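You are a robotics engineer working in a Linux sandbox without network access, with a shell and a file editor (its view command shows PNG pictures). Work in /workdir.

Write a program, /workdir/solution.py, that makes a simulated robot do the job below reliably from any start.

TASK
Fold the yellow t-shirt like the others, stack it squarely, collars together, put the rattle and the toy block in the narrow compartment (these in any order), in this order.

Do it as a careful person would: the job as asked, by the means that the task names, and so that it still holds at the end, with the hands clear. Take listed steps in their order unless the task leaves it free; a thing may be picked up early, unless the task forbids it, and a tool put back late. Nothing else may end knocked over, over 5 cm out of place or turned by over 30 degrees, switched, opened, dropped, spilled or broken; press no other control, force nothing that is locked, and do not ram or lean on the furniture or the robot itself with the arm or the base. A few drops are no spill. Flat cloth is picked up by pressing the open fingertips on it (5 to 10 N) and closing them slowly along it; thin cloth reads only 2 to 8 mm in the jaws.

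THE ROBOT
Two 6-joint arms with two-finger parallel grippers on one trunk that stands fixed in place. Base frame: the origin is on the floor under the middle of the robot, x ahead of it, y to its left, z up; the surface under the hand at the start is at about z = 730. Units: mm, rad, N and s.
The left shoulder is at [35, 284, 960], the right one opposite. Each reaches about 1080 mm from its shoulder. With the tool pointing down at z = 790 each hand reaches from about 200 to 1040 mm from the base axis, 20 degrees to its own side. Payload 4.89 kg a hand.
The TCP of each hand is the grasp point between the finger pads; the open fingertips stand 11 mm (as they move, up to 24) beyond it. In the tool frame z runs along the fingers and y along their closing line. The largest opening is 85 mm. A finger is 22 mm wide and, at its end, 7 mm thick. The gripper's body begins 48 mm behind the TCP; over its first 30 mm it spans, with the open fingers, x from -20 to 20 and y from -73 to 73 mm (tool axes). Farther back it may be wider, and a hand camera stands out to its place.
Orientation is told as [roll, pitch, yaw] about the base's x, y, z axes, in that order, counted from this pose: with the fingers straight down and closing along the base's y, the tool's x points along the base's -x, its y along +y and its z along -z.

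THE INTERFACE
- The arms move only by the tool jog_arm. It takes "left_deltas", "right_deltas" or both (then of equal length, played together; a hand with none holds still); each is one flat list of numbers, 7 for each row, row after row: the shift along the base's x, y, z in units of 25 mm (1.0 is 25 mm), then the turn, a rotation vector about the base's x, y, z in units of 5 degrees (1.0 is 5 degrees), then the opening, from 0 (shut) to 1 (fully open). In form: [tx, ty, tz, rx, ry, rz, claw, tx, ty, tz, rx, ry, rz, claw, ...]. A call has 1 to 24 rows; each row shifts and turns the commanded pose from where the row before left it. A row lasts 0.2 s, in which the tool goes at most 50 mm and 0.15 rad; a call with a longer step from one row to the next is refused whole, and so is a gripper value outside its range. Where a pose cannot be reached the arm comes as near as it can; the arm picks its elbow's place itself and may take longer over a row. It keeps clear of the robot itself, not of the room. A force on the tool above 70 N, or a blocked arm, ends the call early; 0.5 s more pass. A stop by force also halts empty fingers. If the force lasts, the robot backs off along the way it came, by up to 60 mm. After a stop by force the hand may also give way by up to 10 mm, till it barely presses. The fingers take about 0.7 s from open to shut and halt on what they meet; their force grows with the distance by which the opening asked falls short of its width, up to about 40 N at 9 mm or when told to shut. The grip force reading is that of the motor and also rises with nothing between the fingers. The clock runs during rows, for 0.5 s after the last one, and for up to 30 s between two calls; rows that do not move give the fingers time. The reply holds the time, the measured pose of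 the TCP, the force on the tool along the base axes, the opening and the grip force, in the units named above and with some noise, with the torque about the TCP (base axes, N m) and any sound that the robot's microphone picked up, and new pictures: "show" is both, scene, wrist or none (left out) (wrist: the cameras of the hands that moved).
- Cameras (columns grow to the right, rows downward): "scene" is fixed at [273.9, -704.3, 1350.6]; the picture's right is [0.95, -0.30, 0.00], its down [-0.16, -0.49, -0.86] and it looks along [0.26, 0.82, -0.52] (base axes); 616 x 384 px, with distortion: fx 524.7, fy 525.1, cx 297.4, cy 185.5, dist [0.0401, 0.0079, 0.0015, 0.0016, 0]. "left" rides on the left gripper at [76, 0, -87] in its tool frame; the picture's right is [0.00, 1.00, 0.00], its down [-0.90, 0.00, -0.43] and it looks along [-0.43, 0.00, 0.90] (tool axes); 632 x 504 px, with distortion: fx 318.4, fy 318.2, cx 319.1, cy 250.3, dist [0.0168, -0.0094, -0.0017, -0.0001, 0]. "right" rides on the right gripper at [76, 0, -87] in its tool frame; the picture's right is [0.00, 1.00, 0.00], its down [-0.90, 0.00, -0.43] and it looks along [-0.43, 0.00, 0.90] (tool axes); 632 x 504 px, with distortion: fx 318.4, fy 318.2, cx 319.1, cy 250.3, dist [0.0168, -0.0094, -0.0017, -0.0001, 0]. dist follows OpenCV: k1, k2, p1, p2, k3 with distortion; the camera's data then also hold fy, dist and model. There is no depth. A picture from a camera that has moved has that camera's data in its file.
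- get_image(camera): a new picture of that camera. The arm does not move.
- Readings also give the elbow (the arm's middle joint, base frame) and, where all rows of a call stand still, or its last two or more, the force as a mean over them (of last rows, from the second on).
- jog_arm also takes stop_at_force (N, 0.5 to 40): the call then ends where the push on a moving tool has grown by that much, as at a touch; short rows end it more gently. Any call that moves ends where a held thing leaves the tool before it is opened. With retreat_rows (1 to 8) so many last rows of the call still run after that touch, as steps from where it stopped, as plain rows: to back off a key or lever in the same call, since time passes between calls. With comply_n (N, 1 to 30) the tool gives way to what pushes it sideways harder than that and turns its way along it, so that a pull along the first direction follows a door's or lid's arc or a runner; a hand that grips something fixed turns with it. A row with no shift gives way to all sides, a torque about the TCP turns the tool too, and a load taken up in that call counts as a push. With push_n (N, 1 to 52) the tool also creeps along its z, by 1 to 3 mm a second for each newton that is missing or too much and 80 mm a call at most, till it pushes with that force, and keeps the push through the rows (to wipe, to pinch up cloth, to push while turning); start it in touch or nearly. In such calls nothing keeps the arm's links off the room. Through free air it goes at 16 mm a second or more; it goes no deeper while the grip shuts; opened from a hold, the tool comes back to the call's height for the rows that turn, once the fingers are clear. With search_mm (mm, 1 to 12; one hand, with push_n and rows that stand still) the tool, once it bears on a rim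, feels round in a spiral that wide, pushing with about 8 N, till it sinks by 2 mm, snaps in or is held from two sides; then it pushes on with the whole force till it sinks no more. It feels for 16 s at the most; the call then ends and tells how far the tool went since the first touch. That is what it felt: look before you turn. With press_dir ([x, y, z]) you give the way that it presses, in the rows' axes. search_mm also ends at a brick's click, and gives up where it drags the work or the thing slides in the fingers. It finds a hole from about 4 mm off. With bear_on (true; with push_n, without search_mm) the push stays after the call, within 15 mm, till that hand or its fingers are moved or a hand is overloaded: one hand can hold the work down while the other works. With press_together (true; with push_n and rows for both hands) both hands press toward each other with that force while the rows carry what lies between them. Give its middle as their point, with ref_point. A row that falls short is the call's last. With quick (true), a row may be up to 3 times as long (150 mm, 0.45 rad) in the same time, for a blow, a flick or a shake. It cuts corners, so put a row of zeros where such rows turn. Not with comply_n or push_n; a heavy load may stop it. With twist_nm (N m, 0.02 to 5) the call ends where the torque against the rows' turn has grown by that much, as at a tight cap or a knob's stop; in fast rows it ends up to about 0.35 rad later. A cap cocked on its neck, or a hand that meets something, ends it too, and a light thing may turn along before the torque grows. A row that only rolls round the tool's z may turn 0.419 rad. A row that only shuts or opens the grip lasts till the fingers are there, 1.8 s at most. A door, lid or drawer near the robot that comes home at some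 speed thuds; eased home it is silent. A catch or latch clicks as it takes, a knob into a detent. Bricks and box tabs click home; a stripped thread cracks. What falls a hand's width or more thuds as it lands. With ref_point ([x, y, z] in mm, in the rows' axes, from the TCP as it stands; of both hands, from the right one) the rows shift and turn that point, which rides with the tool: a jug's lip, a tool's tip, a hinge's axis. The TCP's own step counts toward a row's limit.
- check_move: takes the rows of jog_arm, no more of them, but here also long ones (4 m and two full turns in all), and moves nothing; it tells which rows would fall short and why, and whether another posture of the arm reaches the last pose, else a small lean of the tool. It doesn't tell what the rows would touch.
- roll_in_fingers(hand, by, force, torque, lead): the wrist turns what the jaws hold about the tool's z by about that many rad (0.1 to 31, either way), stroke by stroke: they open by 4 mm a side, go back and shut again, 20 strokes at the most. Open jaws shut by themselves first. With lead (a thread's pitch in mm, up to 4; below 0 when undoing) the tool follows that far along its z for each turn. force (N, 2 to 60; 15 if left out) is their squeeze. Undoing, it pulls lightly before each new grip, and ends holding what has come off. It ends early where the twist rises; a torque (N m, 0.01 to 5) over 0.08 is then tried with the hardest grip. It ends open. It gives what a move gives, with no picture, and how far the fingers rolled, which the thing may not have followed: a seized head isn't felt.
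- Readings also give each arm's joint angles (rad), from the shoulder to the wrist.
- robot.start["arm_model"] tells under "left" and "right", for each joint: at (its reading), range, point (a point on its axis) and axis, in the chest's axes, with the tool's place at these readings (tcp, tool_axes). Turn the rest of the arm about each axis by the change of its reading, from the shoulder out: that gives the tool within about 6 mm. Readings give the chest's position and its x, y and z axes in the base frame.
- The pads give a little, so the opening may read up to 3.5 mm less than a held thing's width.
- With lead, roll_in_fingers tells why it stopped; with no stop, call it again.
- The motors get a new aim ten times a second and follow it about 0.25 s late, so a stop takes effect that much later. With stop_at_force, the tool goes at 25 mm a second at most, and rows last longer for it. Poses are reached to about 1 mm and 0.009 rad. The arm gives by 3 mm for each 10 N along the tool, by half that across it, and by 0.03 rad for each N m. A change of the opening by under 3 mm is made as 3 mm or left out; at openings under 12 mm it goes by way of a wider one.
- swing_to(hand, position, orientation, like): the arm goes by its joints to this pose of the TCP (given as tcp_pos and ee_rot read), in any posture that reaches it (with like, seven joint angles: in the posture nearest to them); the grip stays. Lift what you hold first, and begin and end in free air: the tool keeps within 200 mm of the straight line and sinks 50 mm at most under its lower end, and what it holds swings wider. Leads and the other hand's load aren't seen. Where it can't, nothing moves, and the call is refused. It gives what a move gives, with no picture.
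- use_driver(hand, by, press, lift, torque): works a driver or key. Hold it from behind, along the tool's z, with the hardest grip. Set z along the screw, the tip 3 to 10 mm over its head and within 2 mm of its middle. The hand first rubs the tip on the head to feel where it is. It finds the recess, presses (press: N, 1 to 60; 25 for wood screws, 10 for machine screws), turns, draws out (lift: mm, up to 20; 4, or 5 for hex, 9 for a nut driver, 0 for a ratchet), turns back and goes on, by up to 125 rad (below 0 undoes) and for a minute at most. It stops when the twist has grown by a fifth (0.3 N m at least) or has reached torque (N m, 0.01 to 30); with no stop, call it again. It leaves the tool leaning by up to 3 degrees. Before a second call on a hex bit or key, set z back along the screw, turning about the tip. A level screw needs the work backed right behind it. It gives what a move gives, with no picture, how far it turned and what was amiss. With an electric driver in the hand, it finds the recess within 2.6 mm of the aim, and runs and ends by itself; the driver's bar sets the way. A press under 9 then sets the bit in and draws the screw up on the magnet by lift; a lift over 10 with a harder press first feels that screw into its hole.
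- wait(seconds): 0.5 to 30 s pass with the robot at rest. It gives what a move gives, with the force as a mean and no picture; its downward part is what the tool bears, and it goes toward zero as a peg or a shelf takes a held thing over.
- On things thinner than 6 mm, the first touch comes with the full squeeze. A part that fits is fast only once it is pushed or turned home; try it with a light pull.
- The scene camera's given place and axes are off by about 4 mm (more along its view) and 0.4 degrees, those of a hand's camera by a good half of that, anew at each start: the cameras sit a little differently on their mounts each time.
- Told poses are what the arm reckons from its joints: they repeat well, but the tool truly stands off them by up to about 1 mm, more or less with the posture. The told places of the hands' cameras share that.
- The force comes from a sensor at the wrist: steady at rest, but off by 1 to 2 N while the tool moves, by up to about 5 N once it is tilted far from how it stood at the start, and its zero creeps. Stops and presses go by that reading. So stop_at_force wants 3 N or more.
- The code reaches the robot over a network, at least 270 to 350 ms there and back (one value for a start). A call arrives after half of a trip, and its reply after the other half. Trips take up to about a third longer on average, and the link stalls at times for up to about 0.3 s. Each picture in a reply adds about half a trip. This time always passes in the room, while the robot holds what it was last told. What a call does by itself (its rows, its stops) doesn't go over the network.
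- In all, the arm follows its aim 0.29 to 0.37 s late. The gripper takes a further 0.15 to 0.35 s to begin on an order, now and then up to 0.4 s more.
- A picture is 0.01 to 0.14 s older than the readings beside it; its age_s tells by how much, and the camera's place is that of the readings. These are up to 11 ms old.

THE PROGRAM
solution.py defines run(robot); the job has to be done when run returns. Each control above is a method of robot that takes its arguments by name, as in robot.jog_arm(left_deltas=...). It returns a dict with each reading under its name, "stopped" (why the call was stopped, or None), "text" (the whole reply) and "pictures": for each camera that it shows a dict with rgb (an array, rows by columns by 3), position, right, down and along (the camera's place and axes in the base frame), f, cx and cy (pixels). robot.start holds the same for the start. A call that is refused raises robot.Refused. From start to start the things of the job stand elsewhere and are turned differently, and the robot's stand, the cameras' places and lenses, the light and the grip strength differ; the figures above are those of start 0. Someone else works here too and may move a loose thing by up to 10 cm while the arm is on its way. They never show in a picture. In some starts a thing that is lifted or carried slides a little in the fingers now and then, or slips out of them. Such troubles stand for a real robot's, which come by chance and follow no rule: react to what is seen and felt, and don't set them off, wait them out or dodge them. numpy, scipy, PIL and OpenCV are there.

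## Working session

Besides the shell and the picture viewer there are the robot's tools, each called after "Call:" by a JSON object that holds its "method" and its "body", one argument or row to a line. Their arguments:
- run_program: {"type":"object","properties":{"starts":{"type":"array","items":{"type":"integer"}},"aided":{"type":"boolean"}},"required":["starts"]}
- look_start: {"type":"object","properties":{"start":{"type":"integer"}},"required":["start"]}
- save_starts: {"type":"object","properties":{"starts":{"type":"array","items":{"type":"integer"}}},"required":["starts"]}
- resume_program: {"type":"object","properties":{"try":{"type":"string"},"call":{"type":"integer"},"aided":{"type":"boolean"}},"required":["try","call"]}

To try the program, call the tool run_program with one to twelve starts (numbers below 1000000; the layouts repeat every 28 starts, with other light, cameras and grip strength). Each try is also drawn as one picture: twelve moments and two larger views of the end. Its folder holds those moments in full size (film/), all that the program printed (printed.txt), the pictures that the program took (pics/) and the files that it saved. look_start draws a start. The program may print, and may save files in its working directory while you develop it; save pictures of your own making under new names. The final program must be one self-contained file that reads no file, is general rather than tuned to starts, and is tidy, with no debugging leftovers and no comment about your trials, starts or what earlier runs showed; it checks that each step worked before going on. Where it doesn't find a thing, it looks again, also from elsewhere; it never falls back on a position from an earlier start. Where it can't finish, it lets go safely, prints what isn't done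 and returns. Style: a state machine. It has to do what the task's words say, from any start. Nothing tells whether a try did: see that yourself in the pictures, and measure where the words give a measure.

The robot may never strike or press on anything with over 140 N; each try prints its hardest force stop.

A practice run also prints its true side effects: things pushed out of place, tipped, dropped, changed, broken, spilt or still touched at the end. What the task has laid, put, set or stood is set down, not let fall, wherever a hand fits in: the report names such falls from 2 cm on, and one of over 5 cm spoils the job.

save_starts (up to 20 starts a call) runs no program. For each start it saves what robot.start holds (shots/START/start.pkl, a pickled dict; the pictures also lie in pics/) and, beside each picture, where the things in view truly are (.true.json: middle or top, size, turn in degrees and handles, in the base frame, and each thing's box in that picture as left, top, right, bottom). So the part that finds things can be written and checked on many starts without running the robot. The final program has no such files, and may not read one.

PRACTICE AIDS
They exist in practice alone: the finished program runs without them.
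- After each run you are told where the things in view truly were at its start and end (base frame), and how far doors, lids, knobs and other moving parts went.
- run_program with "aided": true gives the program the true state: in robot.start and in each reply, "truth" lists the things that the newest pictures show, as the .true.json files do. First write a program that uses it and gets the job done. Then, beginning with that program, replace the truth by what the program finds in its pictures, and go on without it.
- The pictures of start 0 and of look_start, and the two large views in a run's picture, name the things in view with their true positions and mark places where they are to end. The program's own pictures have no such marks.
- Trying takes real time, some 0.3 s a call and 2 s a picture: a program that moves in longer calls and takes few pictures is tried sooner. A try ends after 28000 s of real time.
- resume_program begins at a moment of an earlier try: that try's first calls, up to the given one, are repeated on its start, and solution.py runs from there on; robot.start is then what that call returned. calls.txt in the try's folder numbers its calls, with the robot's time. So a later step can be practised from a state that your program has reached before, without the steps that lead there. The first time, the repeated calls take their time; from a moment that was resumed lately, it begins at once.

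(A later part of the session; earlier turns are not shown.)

```bash
cd /workdir; cat tmp/e3.py; cat tools/dev_tail.py; cat tools/build.py; cat tools/oc.py; for d in runs/029*; do echo == $d; ls $d | tr '\n' ' ' | cut -c1-600; echo; grep -E "RESULT|top|SETBACK|etback" $d/log.txt | cut -c1-200 | tail -12; done
```

```text
_PILES= [[696.0, -248.0], [869.0, -162.0], [696.0, -350.0], [854.0, -276.0], [807.0, -206.0], [852.0, -312.0], [797.0, -345.0], [713.0, 56.0], [738.0, -276.0], [662.0, -375.0], [873.0, -356.0], [678.0, -235.0], [728.0, -208.0], [847.0, -321.0], [653.0, -202.0], [666.0, -239.0], [601.0, -180.0], [593.0, -172.0], [741.0, -351.0], [926.0, -356.0], [553.0, -261.0], [797.0, -372.0], [555.0, -217.0], [824.0, -172.0], [666.0, -238.0], [788.0, -151.0], [836.0, -209.0], [687.0, 162.0]]
def _lid(job):
    p=job.tray_home.place(job.tray.local(job.pile.origin));return int(np.argmin(np.linalg.norm(np.array(_PILES)-p,axis=1)))
def closeup(job,pt,tag,h=235):
    pic=job.arms.look(np.add(pt,(25,0)),h);v=TopView(pic,Grid(pt,110,0.7),TABLE+8);_J['cu']=_J.get('cu',0)+1
    cv2.imwrite('c%d_%s.png'%(_J['cu'],tag),v.rgb.astype(np.uint8)[:,:,::-1].transpose(1,0,2)[::-1,::-1])

VAR={0:(0,1,67),2:(0,2,67),8:(0,3,67),9:(0,2,78),11:(1,0,78),12:(1,4,67),14:(2,0,78),15:(2,4,67),24:(2,2,78),1:(1,2,78),3:(0,4,78),6:(2,3,67)}
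V={}
def fstops(start,end,way,height,last_z,turn=0.0,out=None):
    out=(end-start)/distance(start,end) if out is None else out
    lean=rad(38) if V['R'] in (1,4) else 0
    st=[Stop(start+share*(end-start)+24*math.sin(lean*share)*out,TABLE+27+share*(last_z-TABLE-27)+rise*height-24*(1-math.cos(lean*share)),turn*share,-lean*share*out) for share,rise in way]
    V.setdefault('out',[]).append((start,out));return st
def side_fold_move(outline, shirt, side):
    hem = outline.along(shirt, *sorted((side * 85, side * 110)))[1] - 15
    edge = abs(outline.across(shirt, hem - 10, hem + 5)[side > 0]) - 14
    start, end = shirt.at(hem, side * edge), shirt.at(hem, side * (edge-V['H']))
    corner = Carry(start, shirt.angle + math.pi / 2, fstops(start, end, ARC, 44, TABLE + 36), slack=rad(15), z=TABLE + 30)
    s, t = (shirt.local(outline.rim) * [1, side]).T
    tip = np.argmax(t - 0.45 * s);closing,turn,out=shirt.angle+math.pi/2,0.0,None
    if V['G']==2 and t[tip]>180:
        s,t=s[tip]+34-0.52*13,t[tip]-20-0.86*13
        closing=shirt.angle+side*rad(59);turn=side*rad(62);out=heading(shirt.angle-side*rad(59))
    else: s, t = (s[tip] + 3, t[tip] - 8) if V['G']==1 else (s[tip] + 4, t[tip] - 15)
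    start, end = shirt.at(s, side * t), shirt.at(s, side * (FOLDED_WIDTH - t))
    sleeve = Carry(start, closing, fstops(start, end, PEAK, 0.78 * (t - FOLDED_WIDTH / 2), TABLE + 38,turn,out), slack=rad(30), z=TABLE + 30)
    return [{hand: corner, OTHER[hand]: sleeve} for hand in HANDS]
def half_fold_move(outline, strip):
    collar, hem = outline.along(strip, -55, 55)
    a,b=outline.across(strip, hem - 25, hem - 8);middle=(a+b)/2;w=max(54,(b-a)/2-20);log('    hem width %.0f middle %.0f'%(b-a,middle))
    carries = {}
    for hand, side in SIDE.items():
        t = middle + side * w
        s = outline.along(strip, t - 8, t + 8)[1] - 9
        start, end = strip.at(s, t), strip.at(2 * (collar + FOLDED_LENGTH) + 25 - s, side * w)
        carries[hand] = Carry(start, strip.angle, fstops(start, end, PEAK, 115, TABLE + 45), z=TABLE + 31)
    return [carries]
def _work(self, alternatives, opening=0.35, force=6, pace=35.0):
    plan, self.outline = self.planned(alternatives), None
    self.arms.pinch(plan, 0.3 if V['G']==1 else opening, force)
    self.arms.carry({hand: poses[2:] for hand, poses in plan.items()}, pace)
    if V['R']==3: self.arms.set_jaws(plan,[0,0,0,0.15,0.3,0.45,0.55],push_n=3)
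    if V['R'] in (2,4):
        self.arms.set_jaws(plan,[0.45]*3);mv={}
        for h,ps in plan.items():
            out=min(V['out'],key=lambda o:distance(o[0],ps[1]))[1];q=self.arms.pose(h);q[:2]+=40*out;q[2]+=2;mv[h]=[q]
        try: self.arms.follow(mv,pace=20)
        except Setback: pass
    V['out']=[]
    self.arms.let_go(list(plan),0.55 if V['R']==3 else 0.45)
Job.work=_work
_fs=Job.fold_sides
def _fs2(self):
    V['G'],V['R'],V['H']=VAR[_lid(self)];log('VAR',V['G'],V['R'],V['H'])
    r=_fs(self);closeup(self,self.shirt.at(110,0),'G%dR%d'%(V['G'],V['R']));return r
Job.fold_sides=_fs2
_sm=stack_move
def stack_move(outline, packet, length, pile, level=TABLE):
    (c,)=_sm(outline, packet, length, pile, level)
    if V['R'] in (1,4):
        for carry in c.values():
            for k,a in ((-3,15),(-2,28),(-1,38)):
                p,z,turn=carry.stops[k];a=rad(a);carry.stops[k]=Stop(p-24*math.sin(a)*heading(pile.angle),z-10*(1-math.cos(a)),turn,a*heading(pile.angle))
    return [c]
def _cs(self):
    log('== CHECK');self.shirt,l,w=self.observe(ahead=50, thickness=12).squared(self.shirt)
    local = self.pile.local(self.outline.rim)
    log('RESULT',V['G'],V['R'],V['H'],'edges',(np.array([local.min(0), local.max(0)]) - np.outer([-0.5, 0.5], [PILE_LENGTH, PILE_WIDTH])).ravel().round(),'turn %.1f'%math.degrees(wrap(self.shirt.angle+math.pi-self.pile.angle)))
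    side_views(self);raise _Stop()
Job.check_stack=_cs


# ======== dev only
import pickle, zlib, base64, time, traceback, functools
np.set_printoptions(precision=2, suppress=True, linewidth=200)
_J = {}
def log(*a):
    with open('log.txt', 'a') as f: f.write(' '.join(str(v) for v in a) + '\n')
Frame.__repr__ = lambda f: 'F(%.0f %.0f %.0f)' % (*f.origin, math.degrees(f.angle))
def _short(v):
    if isinstance(v, tuple): return '(' + ' '.join(_short(x) for x in v) + ')'
    if isinstance(v, float): return '%.1f' % v
    return str(v)
def _spy(cls, name, args=False):
    f = getattr(cls, name)
    def g(*a, **k):
        r = f(*a, **k); log('   ', name, _short(a[1:]) if args else '', _short(r)); return r
    setattr(cls, name, g)
for _n in ('shoulders', 'whole', 'squared', 'shows_print'): _spy(Outline, _n)
def _pp(p): return '[%.0f %.0f %.0f y%.0f l%.0f]' % (*p[:3], math.degrees(p[3]), math.degrees(math.hypot(*p[4:])))
_bp = Job.planned
def _planned(self, alt):
    p = _bp(self, alt)
    for h, ps in p.items(): log('    plan', h, *[_pp(q) for q in ps[1:]])
    return p
Job.planned = _planned
_pin = Arms.pinch
def _pinch(self, plan, *a, **k):
    try: _pin(self, plan, *a, **k)
    finally: log('    pinch', *[h + _pp(self.pose(h)) + ' w%.1f' % self.width(h) for h in plan])
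Arms.pinch = _pinch
_car = Arms.carry
def _carry(self, paths, *a, **k):
    try: _car(self, paths, *a, **k)
    finally: log('    carry', *[h + _pp(self.pose(h)) + ' w%.1f' % self.width(h) for h in paths])
Arms.carry = _carry
_obs = Job.observe
def _observe(self, *a, **k):
    o = _obs(self, *a, **k); log('    outline', o.centre.round(), 'area %.0f' % o.area, 'pic', _J['robot'].npic)
    pic = _J['robot'].pic; g = Grid(o.centre, 260, 1.3); v = TopView(pic, g, self.shirt_level + 3)
    im = v.rgb.astype(np.uint8)[:, :, ::-1].copy()
    for p in g.index(o.rim[::4]).round().astype(int): cv2.circle(im, tuple(int(x) for x in p), 0, (0, 0, 255))
    cv2.imwrite('o%02d_%s.png' % (len(_J.setdefault('obs', [])), _J['state']), im.transpose(1, 0, 2)[::-1, ::-1]); _J['obs'].append(1)
    return o
Job.observe = _observe
def _dump(job):
    def conv(v):
        if isinstance(v, Frame): return ('F', *v.origin, v.angle)
        if isinstance(v, Outline): return ('O', v.grid.corner, v.grid.cell, v.mask)
        if isinstance(v, TableMap): return ('T', v.bare, v.cloth, v.taken, v.front, v.back, v.right)
        if isinstance(v, dict): return {k: conv(x) for k, x in v.items()}
        return v
    return zlib.compress(pickle.dumps({k: conv(v) for k, v in job.__dict__.items() if k not in ('arms', 'visits')}))
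def _load(job, blob):
    def conv(v):
        if isinstance(v, dict): return {k: conv(x) for k, x in v.items()}
        if isinstance(v, tuple) and isinstance(v[0], str):
            if v[0] == 'F': return Frame(*v[1:])
            if v[0] == 'O':
                half = v[3].shape[0] * v[2] / 2
                return Outline(Grid(v[1] + half, half, v[2]), v[3], v[3] & False)
            t = TableMap(); t.bare, t.cloth, t.taken, t.front, t.back, t.right = v[1:]
            if t.front: t.tall = t.room(t.taken & (t.grid.points[..., 0] > t.front + 470))
            return t
        return v
    job.__dict__.update(conv(pickle.loads(zlib.decompress(blob))))
class _Stop(BaseException): pass
def _wrap(st):
    name = st.name.lower(); f = getattr(Job, name)
    def g(self):
        r = _J['robot']; _J['state'] = name
        log('==', st.name, 'call', r.n, 't=%.0f' % self.arms.reading['clock'], 'real %.0f' % (time.time() - _J['t0']))
        open('s%03d_%s.bin' % (r.n, st.name), 'wb').write(_dump(self))
        if st.name in STOP_AT or self.visits[st] > MAX_VISITS.get(st.name, 99): raise _Stop()
        try: out = f(self)
        except Setback as e:
            log('  !!', type(e).__name__, e, '| line', traceback.extract_tb(e.__traceback__)[1].lineno); print('!!', st.name, str(e)[:80]); raise
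        if name in ('survey', 'make_room', 'stack'):
            log('    tray', self.tray, 'pile', self.pile, 'toys', self.toys, 'edges', np.round([self.table.front, self.table.back, self.table.right]), self.places)
        return out
    setattr(Job, name, g)
for _s in State:
    if _s is not State.DONE: _wrap(_s)
class _Proxy:
    def __init__(s, r, n): s.r, s.n, s.start, s.Refused, s.npic = r, n, r.start, r.Refused, 0
    def jog_arm(s, **k):
        s.n += 1; out = s.r.jog_arm(**k)
        if (out['stopped'] and 'stop_at_force' not in k) or any('out of reach' in key for key in out): log('    TEXT', out['text'][:900].replace('\n', ' | '))
        if 'sound' in out['text'].lower() or 'thud' in out['text']: log('    SOUND', [l for l in out['text'].split('\n') if 'sound' in l.lower() or 'thud' in l])
        return out
    def get_image(s, **k):
        out = s.r.get_image(**k); s.n += 1; s.npic += 1; s.pic = out['pictures'][k['camera']]
        for t in out.get('truth') or []:
            if t['name'] == 'baby t-shirt' and _J.get('last') != str(t['centre']) + str(t['top_z']):
                _J['last'] = str(t['centre']) + str(t['top_z']); log('    truth', t['centre'], 'top', t['top_z'], 'open', t['lies_open'], 'corners', t['corners'])
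        return out
def run(robot):
    _J['t0'] = time.time(); _J['robot'] = _Proxy(robot, CALL0)
    job = Job(_J['robot'])
    if BLOB: _load(job, base64.b64decode(BLOB))
    try: job.run(State[FIRST])
    except _Stop: log('stopped (dev)')
    log('end call', _J['robot'].n, 't=%.0f' % job.arms.reading['clock'], 'real %.0f' % (time.time() - _J['t0']))
def side_views(job, z=790):
    """low views of the shirt, from the left and from the front"""
    arms = job.arms; c = job.shirt_at
    for name, way, hand in (('L', job.shirt.angle + math.pi / 2 * (1 if math.cos(job.shirt.angle) < 0 else -1), 'left'), ('F', wrap(job.shirt.angle, math.pi), 'right')):
        for tilt in (76, 70, 64, 58, 50):
            tilt = rad(tilt); d = 290
            pose = pose_at(c - d * math.sin(tilt) * heading(way), z + d * math.cos(tilt), wrap(way), (tilt - CAMERA_TILT) * heading(way))
            pose[:3] -= turn_of(pose) @ CAMERA_OFFSET
            if pose[2] > 795 and links(hand, pose) is not None: break
        else: continue
        try:
            arms.park([OTHER[hand]]); arms.travel({hand: pose}, 1.0)
        except Setback: continue
        pic = arms.picture(hand); im = pic['rgb'][::-1, ::-1, ::-1][170:330, 170:460]
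        cv2.imwrite('v%s%d.png' % (name, _J['robot'].n), cv2.resize(im, None, fx=1.5, fy=1.5, interpolation=cv2.INTER_CUBIC))
    arms.park(HANDS)
#!/usr/bin/env python3
# build.py final | build.py [stop=A,B] [from=runs/X/sNNN_STATE.bin] [max=HANG:2,..] [first=STATE]
import sys,glob,base64,os,py_compile
os.chdir('/workdir')
src=''.join(open(f).read() for f in sorted(glob.glob('src/[1-9]0_*.py')))
a=dict(x.split('=',1) if '=' in x else (x,1) for x in sys.argv[1:])
if 'final' not in a:
    blob,first,n='','SURVEY',0
    if 'from' in a:
        blob=base64.b64encode(open(a['from'],'rb').read()).decode();b=os.path.basename(a['from'])[:-4];n=int(b[1:4]);first=b[5:]
    mx={k:int(v) for k,v in (x.split(':') for x in a.get('max','').split(',') if x)}
    src+=open('tools/dev_tail.py').read()+f"\nSTOP_AT={a.get('stop','').split(',')}\nMAX_VISITS={mx}\nCALL0={n}\nFIRST={a.get('first',first)!r}\nBLOB={blob!r}\n"
    if 'extra' in a: src+=open(a['extra']).read()
open('solution.py','w').write(src);py_compile.compile('solution.py',doraise=True)
#!/usr/bin/env python3
# oc.py scale crop pattern run...  : centre crops of observations, one row per run
import sys,glob,cv2,numpy as np,os
sc=float(sys.argv[1]);c=int(sys.argv[2]);pat=sys.argv[3];rows=[]
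for r in sys.argv[4:]:
    ims=[]
    for f in sorted(sum((glob.glob(f'/workdir/runs/{r}/{p}') for p in pat.split(',')),[])):
        im=cv2.imread(f);h=im.shape[0]//2;im=im[max(0,h-c):h+c,max(0,h-c):h+c] if c else im
        im=cv2.resize(im,None,fx=sc,fy=sc,interpolation=cv2.INTER_AREA if sc<1 else cv2.INTER_CUBIC)
        cv2.putText(im,r.split('start')[1]+' '+os.path.basename(f)[:7],(2,11),0,0.4,(255,255,255),1);ims.append(im)
    if ims: rows.append(np.hstack(ims))
W=max(r.shape[1] for r in rows);rows=[cv2.copyMakeBorder(r,0,0,0,W-r.shape[1],0) for r in rows]
n=max(1,1800//W)
while len(rows)%n: rows.append(rows[0]*0)
cv2.imwrite('/workdir/tmp/a.png',np.vstack([np.hstack(rows[i:i+n]) for i in range(0,len(rows),n)]))
== runs/029_start336
c1_G0R1.png c2_G0R1.png calls.txt film film.png log.txt o00_inspect.png o01_spread.png o02_inspect.png o03_inspect.png o04_fold_sides.png o05_fold_sides.png o06_inspect.png pics printed.txt s000_SURVEY.bin s014_MAKE_ROOM.bin s021_INSPECT.bin s024_HANG.bin s030_SPREAD.bin s039_INSPECT.bin s042_LAY_FLAT.bin s050_INSPECT.bin s053_FOLD_SIDES.bin s065_FOLD_SIDES.bin s077_FOLD_HALF.bin s077_INSPECT.bin s079_HANG.bin solution.py 

    truth [420.0, -149.0, 753.0] top 800.0 open 0.25 corners [[481.0, -241.0, 738.0], [477.0, -83.0, 732.0], [356.0, -84.0, 738.0], [321.0, -191.0, 733.0]]
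    truth [419.0, 4.0, 739.0] top 759.0 open 0.55 corners [[432.0, -213.0, 747.0], [526.0, -117.0, 737.0], [488.0, 185.0, 737.0], [311.0, 136.0, 753.0]]
    truth [465.0, -80.0, 736.0] top 759.0 open 0.72 corners [[324.0, -221.0, 732.0], [597.0, -250.0, 741.0], [533.0, 128.0, 741.0], [364.0, 48.0, 734.0]]
    truth [473.0, 0.0, 733.0] top 753.0 open 0.97 corners [[390.0, -195.0, 735.0], [650.0, -126.0, 742.0], [652.0, 123.0, 741.0], [387.0, 194.0, 734.0]]
    truth [476.0, 21.0, 735.0] top 756.0 open 0.76 corners [[650.0, -79.0, 742.0], [656.0, 118.0, 741.0], [395.0, 196.0, 737.0], [326.0, -72.0, 737.0]]
    truth [477.0, -6.0, 737.0] top 758.0 open 0.53 corners [[328.0, -78.0, 737.0], [653.0, -76.0, 742.0], [654.0, 76.0, 734.0], [318.0, 59.0, 733.0]]
  !! Setback the shirt isn't where it was laid | line 1427
stopped (dev)
== runs/029_start337
calls.txt film film.png log.txt pics printed.txt s000_SURVEY.bin s014_MAKE_ROOM.bin s030_MAKE_ROOM.bin s050_MAKE_ROOM.bin solution.py 

    truth [628.0, -180.0, 753.0] top 800.0 open 0.25 corners [[666.0, -284.0, 738.0], [699.0, -130.0, 732.0], [580.0, -103.0, 738.0], [522.0, -199.0, 733.0]]
  !! Setback the rattle doesn't keep its place | line 1194
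< truncated lines 236-245 >
...0]]
    truth [499.0, 39.0, 737.0] top 757.0 open 0.51 corners [[674.0, -31.0, 742.0], [675.0, 88.0, 740.0], [353.0, 121.0, 735.0], [345.0, -24.0, 741.0]]
    truth [422.0, 44.0, 742.0] top 769.0 open 0.27 corners [[353.0, -32.0, 739.0], [484.0, -33.0, 754.0], [493.0, 117.0, 741.0], [338.0, 116.0, 739.0]]
    truth [679.0, -356.0, 790.0] top 809.0 open 0.26 corners [[765.0, -430.0, 798.0], [772.0, -307.0, 794.0], [624.0, -272.0, 794.0], [602.0, -418.0, 792.0]]
RESULT 0 2 67 edges [ -4. -11.  -5.  -6.] turn -7.6
stopped (dev)
== runs/029_start339
c1_G0R4.png c2_G0R4.png calls.txt film film.png log.txt o00_inspect.png o01_spread.png o02_inspect.png o03_inspect.png o04_fold_sides.png o05_fold_sides.png o06_inspect.png pics printed.txt s000_SURVEY.bin s014_MAKE_ROOM.bin s021_INSPECT.bin s024_HANG.bin s030_SPREAD.bin s039_INSPECT.bin s042_LAY_FLAT.bin s050_INSPECT.bin s053_FOLD_SIDES.bin s071_FOLD_SIDES.bin s085_FOLD_HALF.bin s095_INSPECT.bin s098_HANG.bin solution.py 

    truth [574.0, -260.0, 753.0] top 800.0 open 0.25 corners [[612.0, -364.0, 738.0], [645.0, -210.0, 732.0], [527.0, -183.0, 738.0], [468.0, -278.0, 733.0]]
    truth [568.0, -109.0, 740.0] top 762.0 open 0.5 corners [[572.0, -325.0, 744.0], [603.0, -297.0, 743.0], [655.0, 65.0, 736.0], [471.0, 27.0, 748.0]]
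    truth [588.0, -77.0, 736.0] top 759.0 open 0.73 corners [[473.0, -238.0, 736.0], [745.0, -228.0, 735.0], [612.0, 142.0, 731.0], [468.0, 34.0, 732.0]]
    truth [617.0, -84.0, 734.0] top 751.0 open 0.97 corners [[531.0, -275.0, 735.0], [794.0, -213.0, 738.0], [787.0, 40.0, 740.0], [545.0, 112.0, 739.0]]
    truth [623.0, -19.0, 735.0] top 749.0 open 0.73 corners [[472.0, -108.0, 738.0], [798.0, -109.0, 742.0], [799.0, 72.0, 738.0], [542.0, 142.0, 735.0]]
    truth [628.0, -72.0, 739.0] top 758.0 open 0.43 corners [[473.0, -101.0, 737.0], [785.0, -142.0, 740.0], [811.0, -27.0, 733.0], [473.0, -10.0, 739.0]]
  !! Setback a move was stopped: stopped in row 3 (left hand): the held thing left the tool; the commanded pose is now the measured one | line 1427
    truth [635.0, -70.0, 739.0] top 757.0 open 0.43 corners [[780.0, -146.0, 736.0], [815.0, -32.0, 740.0], [484.0, -3.0, 739.0], [479.0, -94.0, 737.0]]
stopped (dev)
== runs/029_start342
c1_G2R3.png c2_G2R3.png calls.txt film film.png log.txt o00_inspect.png o01_spread.png o02_inspect.png o03_inspect.png o04_fold_sides.png o05_fold_sides.png o06_stack.png o07_stack.png pics printed.txt s000_SURVEY.bin s014_INSPECT.bin s014_MAKE_ROOM.bin s019_HANG.bin s025_SPREAD.bin s034_INSPECT.bin s037_LAY_FLAT.bin s045_INSPECT.bin s048_FOLD_SIDES.bin s061_FOLD_SIDES.bin s074_FOLD_HALF.bin s082_STACK.bin solution.py vF117.png vL114.png 

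    truth [532.0, -231.0, 753.0] top 800.0 open 0.25 corners [[575.0, -333.0, 738.0], [600.0, -177.0, 732.0], [480.0, -156.0, 738.0], [426.0, -255.0, 733.0]]
    truth [511.0, 4.0, 739.0] top 761.0 open 0.55 corners [[528.0, -213.0, 746.0], [603.0, -129.0, 735.0], [586.0, 183.0, 737.0], [404.0, 137.0, 749.0]]
    truth [541.0, 86.0, 736.0] top 758.0 open 0.75 corners [[423.0, -76.0, 735.0], [697.0, -66.0, 739.0], [569.0, 304.0, 732.0], [419.0, 196.0, 736.0]]
    truth [580.0, 44.0, 734.0] top 750.0 open 0.97 corners [[502.0, -153.0, 734.0], [757.0, -81.0, 735.0], [744.0, 169.0, 732.0], [501.0, 240.0, 733.0]]
    truth [582.0, 52.0, 735.0] top 759.0 open 0.74 corners [[429.0, -37.0, 740.0], [759.0, -45.0, 733.0], [749.0, 152.0, 732.0], [516.0, 234.0, 732.0]]
    truth [585.0, 47.0, 737.0] top 768.0 open 0.54 corners [[435.0, -31.0, 739.0], [767.0, -20.0, 733.0], [754.0, 121.0, 738.0], [434.0, 117.0, 735.0]]
    truth [518.0, 47.0, 742.0] top 766.0 open 0.28 corners [[446.0, -34.0, 734.0], [590.0, -31.0, 743.0], [582.0, 130.0, 747.0], [432.0, 112.0, 745.0]]
    truth [734.0, -220.0, 789.0] top 808.0 open 0.29 corners [[665.0, -301.0, 792.0], [823.0, -301.0, 782.0], [814.0, -143.0, 783.0], [665.0, -142.0, 801.0]]
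RESULT 2 3 67 edges [ 5. -0.  5.  8.] turn -0.3
stopped (dev)
== runs/029_start344
calls.txt film film.png log.txt o00_inspect.png o01_spread.png o02_inspect.png pics printed.txt s000_SURVEY.bin s014_MAKE_ROOM.bin s021_INSPECT.bin s024_HANG.bin s030_SPREAD.bin s039_INSPECT.bin s042_HANG.bin solution.py 

    truth [479.0, -191.0, 753.0] top 800.0 open 0.25 corners [[532.0, -287.0, 738.0], [541.0, -130.0, 732.0], [420.0, -121.0, 738.0], [376.0, -225.0, 733.0]]
    truth [464.0, 7.0, 739.0] top 761.0 open 0.56 corners [[475.0, -210.0, 745.0], [566.0, -119.0, 737.0], [539.0, 187.0, 737.0], [356.0, 140.0, 748.0]]
    truth [489.0, -69.0, 736.0] top 758.0 open 0.74 corners [[374.0, -232.0, 736.0], [647.0, -214.0, 740.0], [520.0, 147.0, 735.0], [366.0, 40.0, 735.0]]
stopped (dev)
== runs/029_start345
c1_G0R2.png c2_G0R2.png calls.txt film film.png log.txt o00_inspect.png o01_spread.png o02_inspect.png o03_inspect.png o04_fold_sides.png o05_fold_sides.png o06_stack.png o07_stack.png pics printed.txt s000_SURVEY.bin s014_MAKE_ROOM.bin s021_INSPECT.bin s024_HANG.bin s030_SPREAD.bin s039_INSPECT.bin s042_LAY_FLAT.bin s050_INSPECT.bin s053_FOLD_SIDES.bin s068_FOLD_SIDES.bin s083_FOLD_HALF.bin s092_STACK.bin solution.py vF125.png vL122.png 

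    truth [379.0, -274.0, 753.0] top 800.0 open 0.25 corners [[436.0, -369.0, 738.0], [438.0, -211.0, 732.0], [317.0, -207.0, 738.0], [278.0, -312.0, 733.0]]
    truth [359.0, 9.0, 740.0] top 763.0 open 0.53 corners [[374.0, -209.0, 753.0], [438.0, -130.0, 734.0], [432.0, 186.0, 737.0], [254.0, 140.0, 753.0]]
    truth [463.0, -195.0, 736.0] top 758.0 open 0.74 corners [[324.0, -335.0, 737.0], [597.0, -361.0, 740.0], [532.0, 13.0, 740.0], [363.0, -66.0, 736.0]]
    truth [424.0, -140.0, 733.0] top 750.0 open 0.96 corners [[350.0, -345.0, 737.0], [600.0, -265.0, 738.0], [597.0, -21.0, 741.0], [340.0, 52.0, 741.0]]
    truth [429.0, -123.0, 735.0] top 750.0 open 0.72 corners [[278.0, -214.0, 739.0], [606.0, -215.0, 742.0], [604.0, -32.0, 741.0], [343.0, 41.0, 742.0]]
    truth [430.0, -142.0, 737.0] top 754.0 open 0.48 corners [[607.0, -209.0, 741.0], [601.0, -80.0, 732.0], [280.0, -69.0, 733.0], [278.0, -207.0, 740.0]]
    truth [358.0, -141.0, 743.0] top 773.0 open 0.26 corners [[425.0, -213.0, 749.0], [424.0, -81.0, 742.0], [267.0, -86.0, 741.0], [257.0, -200.0, 737.0]]
    truth [661.0, -375.0, 790.0] top 810.0 open 0.25 corners [[597.0, -444.0, 789.0], [743.0, -446.0, 789.0], [745.0, -310.0, 791.0], [589.0, -309.0, 792.0]]
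RESULT 0 2 78 edges [ 1.  2.  0. -3.] turn -1.9
stopped (dev)
== runs/029_start347
calls.txt film film.png log.txt o00_inspect.png o01_spread.png o02_inspect.png pics printed.txt s000_SURVEY.bin s014_INSPECT.bin s014_MAKE_ROOM.bin s017_HANG.bin s023_SPREAD.bin s034_INSPECT.bin s039_HANG.bin solution.py 

    truth [368.0, -73.0, 753.0] top 800.0 open 0.25 corners [[398.0, -179.0, 738.0], [442.0, -27.0, 732.0], [326.0, 8.0, 738.0], [260.0, -83.0, 733.0]]
    truth [373.0, 14.0, 740.0] top 763.0 open 0.53 corners [[373.0, -207.0, 746.0], [411.0, -175.0, 741.0], [472.0, 186.0, 736.0], [286.0, 150.0, 749.0]]
    truth [505.0, 172.0, 737.0] top 756.0 open 0.65 corners [[435.0, -1.0, 735.0], [639.0, 14.0, 732.0], [522.0, 387.0, 737.0], [384.0, 260.0, 747.0]]
stopped (dev)
== runs/029_start348
c1_G1R4.png c2_G1R4.png calls.txt film film.png log.txt o00_inspect.png o01_spread.png o02_inspect.png o03_inspect.png o04_fold_sides.png o05_fold_sides.png o06_stack.png o07_stack.png pics printed.txt s000_SURVEY.bin s014_MAKE_ROOM.bin s023_INSPECT.bin s026_HANG.bin s032_SPREAD.bin s041_INSPECT.bin s044_LAY_FLAT.bin s052_INSPECT.bin s055_FOLD_SIDES.bin s072_FOLD_SIDES.bin s086_FOLD_HALF.bin s095_STACK.bin solution.py vF119.png vL116.png 

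    truth [471.0, -170.0, 753.0] top 800.0 open 0.25 corners [[494.0, -278.0, 738.0], [548.0, -130.0, 732.0], [435.0, -86.0, 738.0], [363.0, -173.0, 733.0]]
    truth [478.0, 80.0, 740.0] top 763.0 open 0.5 corners [[478.0, -136.0, 744.0], [525.0, -94.0, 740.0], [565.0, 249.0, 733.0], [381.0, 214.0, 749.0]]
    truth [494.0, 213.0, 736.0] top 757.0 open 0.74 corners [[376.0, 52.0, 738.0], [646.0, 60.0, 737.0], [539.0, 419.0, 737.0], [373.0, 325.0, 732.0]]
    truth [527.0, 175.0, 733.0] top 750.0 open 0.97 corners [[461.0, -31.0, 738.0], [709.0, 59.0, 734.0], [697.0, 306.0, 740.0], [435.0, 366.0, 731.0]]
    truth [530.0, 237.0, 735.0] top 754.0 open 0.75 corners [[706.0, 130.0, 734.0], [703.0, 338.0, 741.0], [444.0, 408.0, 731.0], [376.0, 149.0, 739.0]]
    truth [534.0, 189.0, 739.0] top 765.0 open 0.45 corners [[377.0, 153.0, 736.0], [698.0, 119.0, 732.0], [712.0, 239.0, 733.0], [376.0, 249.0, 734.0]]
    truth [461.0, 192.0, 744.0] top 771.0 open 0.25 corners [[387.0, 123.0, 741.0], [530.0, 133.0, 748.0], [533.0, 253.0, 748.0], [368.0, 250.0, 732.0]]
    truth [713.0, -197.0, 789.0] top 813.0 open 0.29 corners [[701.0, -304.0, 775.0], [827.0, -219.0, 790.0], [751.0, -109.0, 768.0], [628.0, -155.0, 775.0]]
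RESULT 1 4 67 edges [ 2. -6. 14. 17.] turn 18.1
stopped (dev)
== runs/029_start350
c1_G2R0.png c2_G2R0.png calls.txt film film.png log.txt o00_inspect.png o01_spread.png o02_inspect.png o03_inspect.png o04_inspect.png o05_fold_sides.png o06_fold_sides.png o07_stack.png o08_stack.png pics printed.txt s000_SURVEY.bin s014_MAKE_ROOM.bin s021_INSPECT.bin s024_HANG.bin s030_SPREAD.bin s039_INSPECT.bin s042_LAY_FLAT.bin s050_INSPECT.bin s053_LAY_FLAT.bin s061_INSPECT.bin s064_FOLD_SIDES.bin s077_FOLD_SIDES.bin s090_FOLD_HALF.bin s097_STACK.bin solution.py vF130.png vL127.png 

    truth [364.0, -167.0, 753.0] top 800.0 open 0.25 corners [[401.0, -271.0, 738.0], [435.0, -117.0, 732.0], [317.0, -89.0, 738.0], [258.0, -185.0, 733.0]]
    truth [362.0, 8.0, 739.0] top 760.0 open 0.57 corners [[376.0, -210.0, 744.0], [465.0, -113.0, 734.0], [425.0, 192.0, 737.0], [247.0, 136.0, 750.0]]
    truth [473.0, -68.0, 736.0] top 757.0 open 0.73 corners [[330.0, -207.0, 735.0], [601.0, -243.0, 736.0], [543.0, 134.0, 737.0], [374.0, 60.0, 738.0]]
    truth [441.0, -23.0, 735.0] top 753.0 open 0.91 corners [[397.0, -189.0, 741.0], [643.0, -98.0, 738.0], [568.0, 148.0, 732.0], [301.0, 116.0, 742.0]]
    truth [429.0, 8.0, 734.0] top 756.0 open 0.93 corners [[349.0, -184.0, 731.0], [601.0, -125.0, 739.0], [607.0, 133.0, 732.0], [320.0, 149.0, 750.0]]
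    truth [435.0, 25.0, 736.0] top 758.0 open 0.73 corners [[609.0, -73.0, 742.0], [615.0, 123.0, 732.0], [361.0, 181.0, 733.0], [293.0, -68.0, 739.0]]
    truth [440.0, 7.0, 739.0] top 767.0 open 0.5 corners [[297.0, -66.0, 740.0], [617.0, -57.0, 742.0], [612.0, 64.0, 737.0], [294.0, 87.0, 738.0]]
    truth [376.0, 10.0, 744.0] top 773.0 open 0.26 corners [[307.0, -69.0, 740.0], [439.0, -65.0, 743.0], [448.0, 75.0, 747.0], [302.0, 83.0, 735.0]]
    truth [640.0, -201.0, 793.0] top 821.0 open 0.26 corners [[593.0, -290.0, 795.0], [729.0, -265.0, 784.0], [701.0, -108.0, 777.0], [562.0, -155.0, 790.0]]
RESULT 2 0 78 edges [-6.  4. -5.  3.] turn 0.4
stopped (dev)
== runs/029_start351
c1_G2R4.png c2_G2R4.png calls.txt film film.png log.txt o00_inspect.png o01_spread.png o02_inspect.png o03_inspect.png o04_fold_sides.png o05_fold_sides.png o06_fold_half.png o07_fold_half.png o08_inspect.png pics printed.txt s000_SURVEY.bin s014_MAKE_ROOM.bin s021_INSPECT.bin s024_HANG.bin s030_SPREAD.bin s039_INSPECT.bin s042_LAY_FLAT.bin s050_INSPECT.bin s053_FOLD_SIDES.bin s067_FOLD_SIDES.bin s081_FOLD_HALF.bin s084_FOLD_HALF.bin s090_FOLD_HALF.bin s096_FOLD_HALF.bin s097_INSPECT.bin s100_HANG.bin solution.py 

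    truth [402.0, -219.0, 753.0] top 800.0 open 0.25 corners [[436.0, -323.0, 738.0], [475.0, -170.0, 732.0], [358.0, -139.0, 738.0], [296.0, -233.0, 733.0]]
    truth [425.0, -3.0, 740.0] top 762.0 open 0.5 corners [[434.0, -220.0, 750.0], [474.0, -176.0, 738.0], [512.0, 169.0, 737.0], [329.0, 133.0, 750.0]]
    truth [465.0, -86.0, 736.0] top 757.0 open 0.73 corners [[326.0, -226.0, 739.0], [593.0, -257.0, 732.0], [534.0, 120.0, 739.0], [363.0, 42.0, 738.0]]
    truth [481.0, -117.0, 734.0] top 753.0 open 0.96 corners [[402.0, -318.0, 737.0], [659.0, -242.0, 742.0], [643.0, 7.0, 740.0], [401.0, 79.0, 739.0]]
    truth [503.0, -62.0, 735.0] top 759.0 open 0.73 corners [[672.0, -162.0, 736.0], [671.0, 22.0, 741.0], [430.0, 115.0, 740.0], [347.0, -137.0, 738.0]]
    truth [506.0, -111.0, 739.0] top 760.0 open 0.44 corners [[668.0, -185.0, 736.0], [682.0, -70.0, 740.0], [353.0, -41.0, 738.0], [346.0, -134.0, 737.0]]
    TEXT clock: 240.9 | left_tcp_pos: [677.2, -73.9, 778.2] | left_ee_rot: [0.016, -0.004, -1.635] | left_contact_force: [-0.6, 1.0, 5.2] | left_ft_torque: [-0.07, 0.02, -0.01] | left_gripper_width: 3
  !! Missed a move was stopped: stopped in row 3 (right hand): the force on the tool passed its limit at 70 N (the readings are from after the stop); the commanded pose is now the measured one | line 
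    TEXT clock: 261.1 | left_tcp_pos: [673.8, -73.4, 778.9] | left_ee_rot: [0.002, -0.002, -1.649] | left_contact_force: [-1.2, 1.5, 3.0] | left_ft_torque: [-0.04, 0.0, 0.02] | left_gripper_width: 33.
  !! Missed a move was stopped: stopped in row 3 (left hand): the force on the tool passed its limit at 70 N (the readings are from after the stop); the commanded pose is now the measured one | line 1
  !! Setback a hand fell short of its aim | line 1424
stopped (dev)
== runs/029_start360
c1_G2R2.png c2_G2R2.png calls.txt film film.png log.txt o00_inspect.png o01_spread.png o02_inspect.png o03_inspect.png o04_fold_sides.png o05_fold_sides.png o06_stack.png o07_stack.png pics printed.txt s000_SURVEY.bin s019_INSPECT.bin s019_MAKE_ROOM.bin s021_HANG.bin s027_SPREAD.bin s036_INSPECT.bin s039_LAY_FLAT.bin s047_INSPECT.bin s050_FOLD_SIDES.bin s064_FOLD_SIDES.bin s078_FOLD_HALF.bin s087_STACK.bin solution.py vF111.png vL108.png 

    truth [405.0, -134.0, 753.0] top 800.0 open 0.25 corners [[442.0, -238.0, 738.0], [477.0, -85.0, 732.0], [359.0, -56.0, 738.0], [299.0, -151.0, 733.0]]
    truth [426.0, 27.0, 740.0] top 762.0 open 0.51 corners [[427.0, -189.0, 743.0], [472.0, -146.0, 740.0], [508.0, 201.0, 736.0], [329.0, 162.0, 750.0]]
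    truth [476.0, 180.0, 736.0] top 758.0 open 0.72 corners [[363.0, 18.0, 737.0], [632.0, 32.0, 732.0], [505.0, 396.0, 735.0], [356.0, 290.0, 735.0]]
    truth [487.0, 143.0, 734.0] top 754.0 open 0.96 corners [[418.0, -53.0, 742.0], [669.0, 29.0, 732.0], [646.0, 272.0, 741.0], [409.0, 345.0, 741.0]]
    truth [492.0, 161.0, 736.0] top 770.0 open 0.74 corners [[343.0, 67.0, 740.0], [669.0, 80.0, 739.0], [655.0, 266.0, 740.0], [407.0, 335.0, 735.0]]
    truth [499.0, 135.0, 739.0] top 772.0 open 0.48 corners [[348.0, 74.0, 743.0], [673.0, 82.0, 742.0], [665.0, 205.0, 739.0], [327.0, 185.0, 738.0]]
    truth [425.0, 132.0, 744.0] top 770.0 open 0.25 corners [[349.0, 67.0, 734.0], [497.0, 69.0, 748.0], [491.0, 209.0, 743.0], [326.0, 180.0, 740.0]]
    truth [661.0, -242.0, 789.0] top 813.0 open 0.28 corners [[596.0, -309.0, 786.0], [757.0, -305.0, 777.0], [757.0, -176.0, 777.0], [587.0, -172.0, 794.0]]
RESULT 2 2 78 edges [ 3. -1. 18. -4.] turn -1.8
stopped (dev)
```

```bash
cd /workdir; tools/oc.py 0.9 0 'c1_*.png,c2_*.png' 029_start336 029_start338 029_start339 029_start342 029_start345 029_start348 029_start350 029_start351 029_start360; cp tmp/a.png tmp/b.png; tools/oc.py 0.75 170 'o03*.png,o04*.png,o05*.png,o06*.png,o07*.png,o08*.png' 029_start336 029_start338 029_start339 029_start342 029_start345 029_start348 029_start350 029_start351 029_start360
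```

```text
(no output)
```

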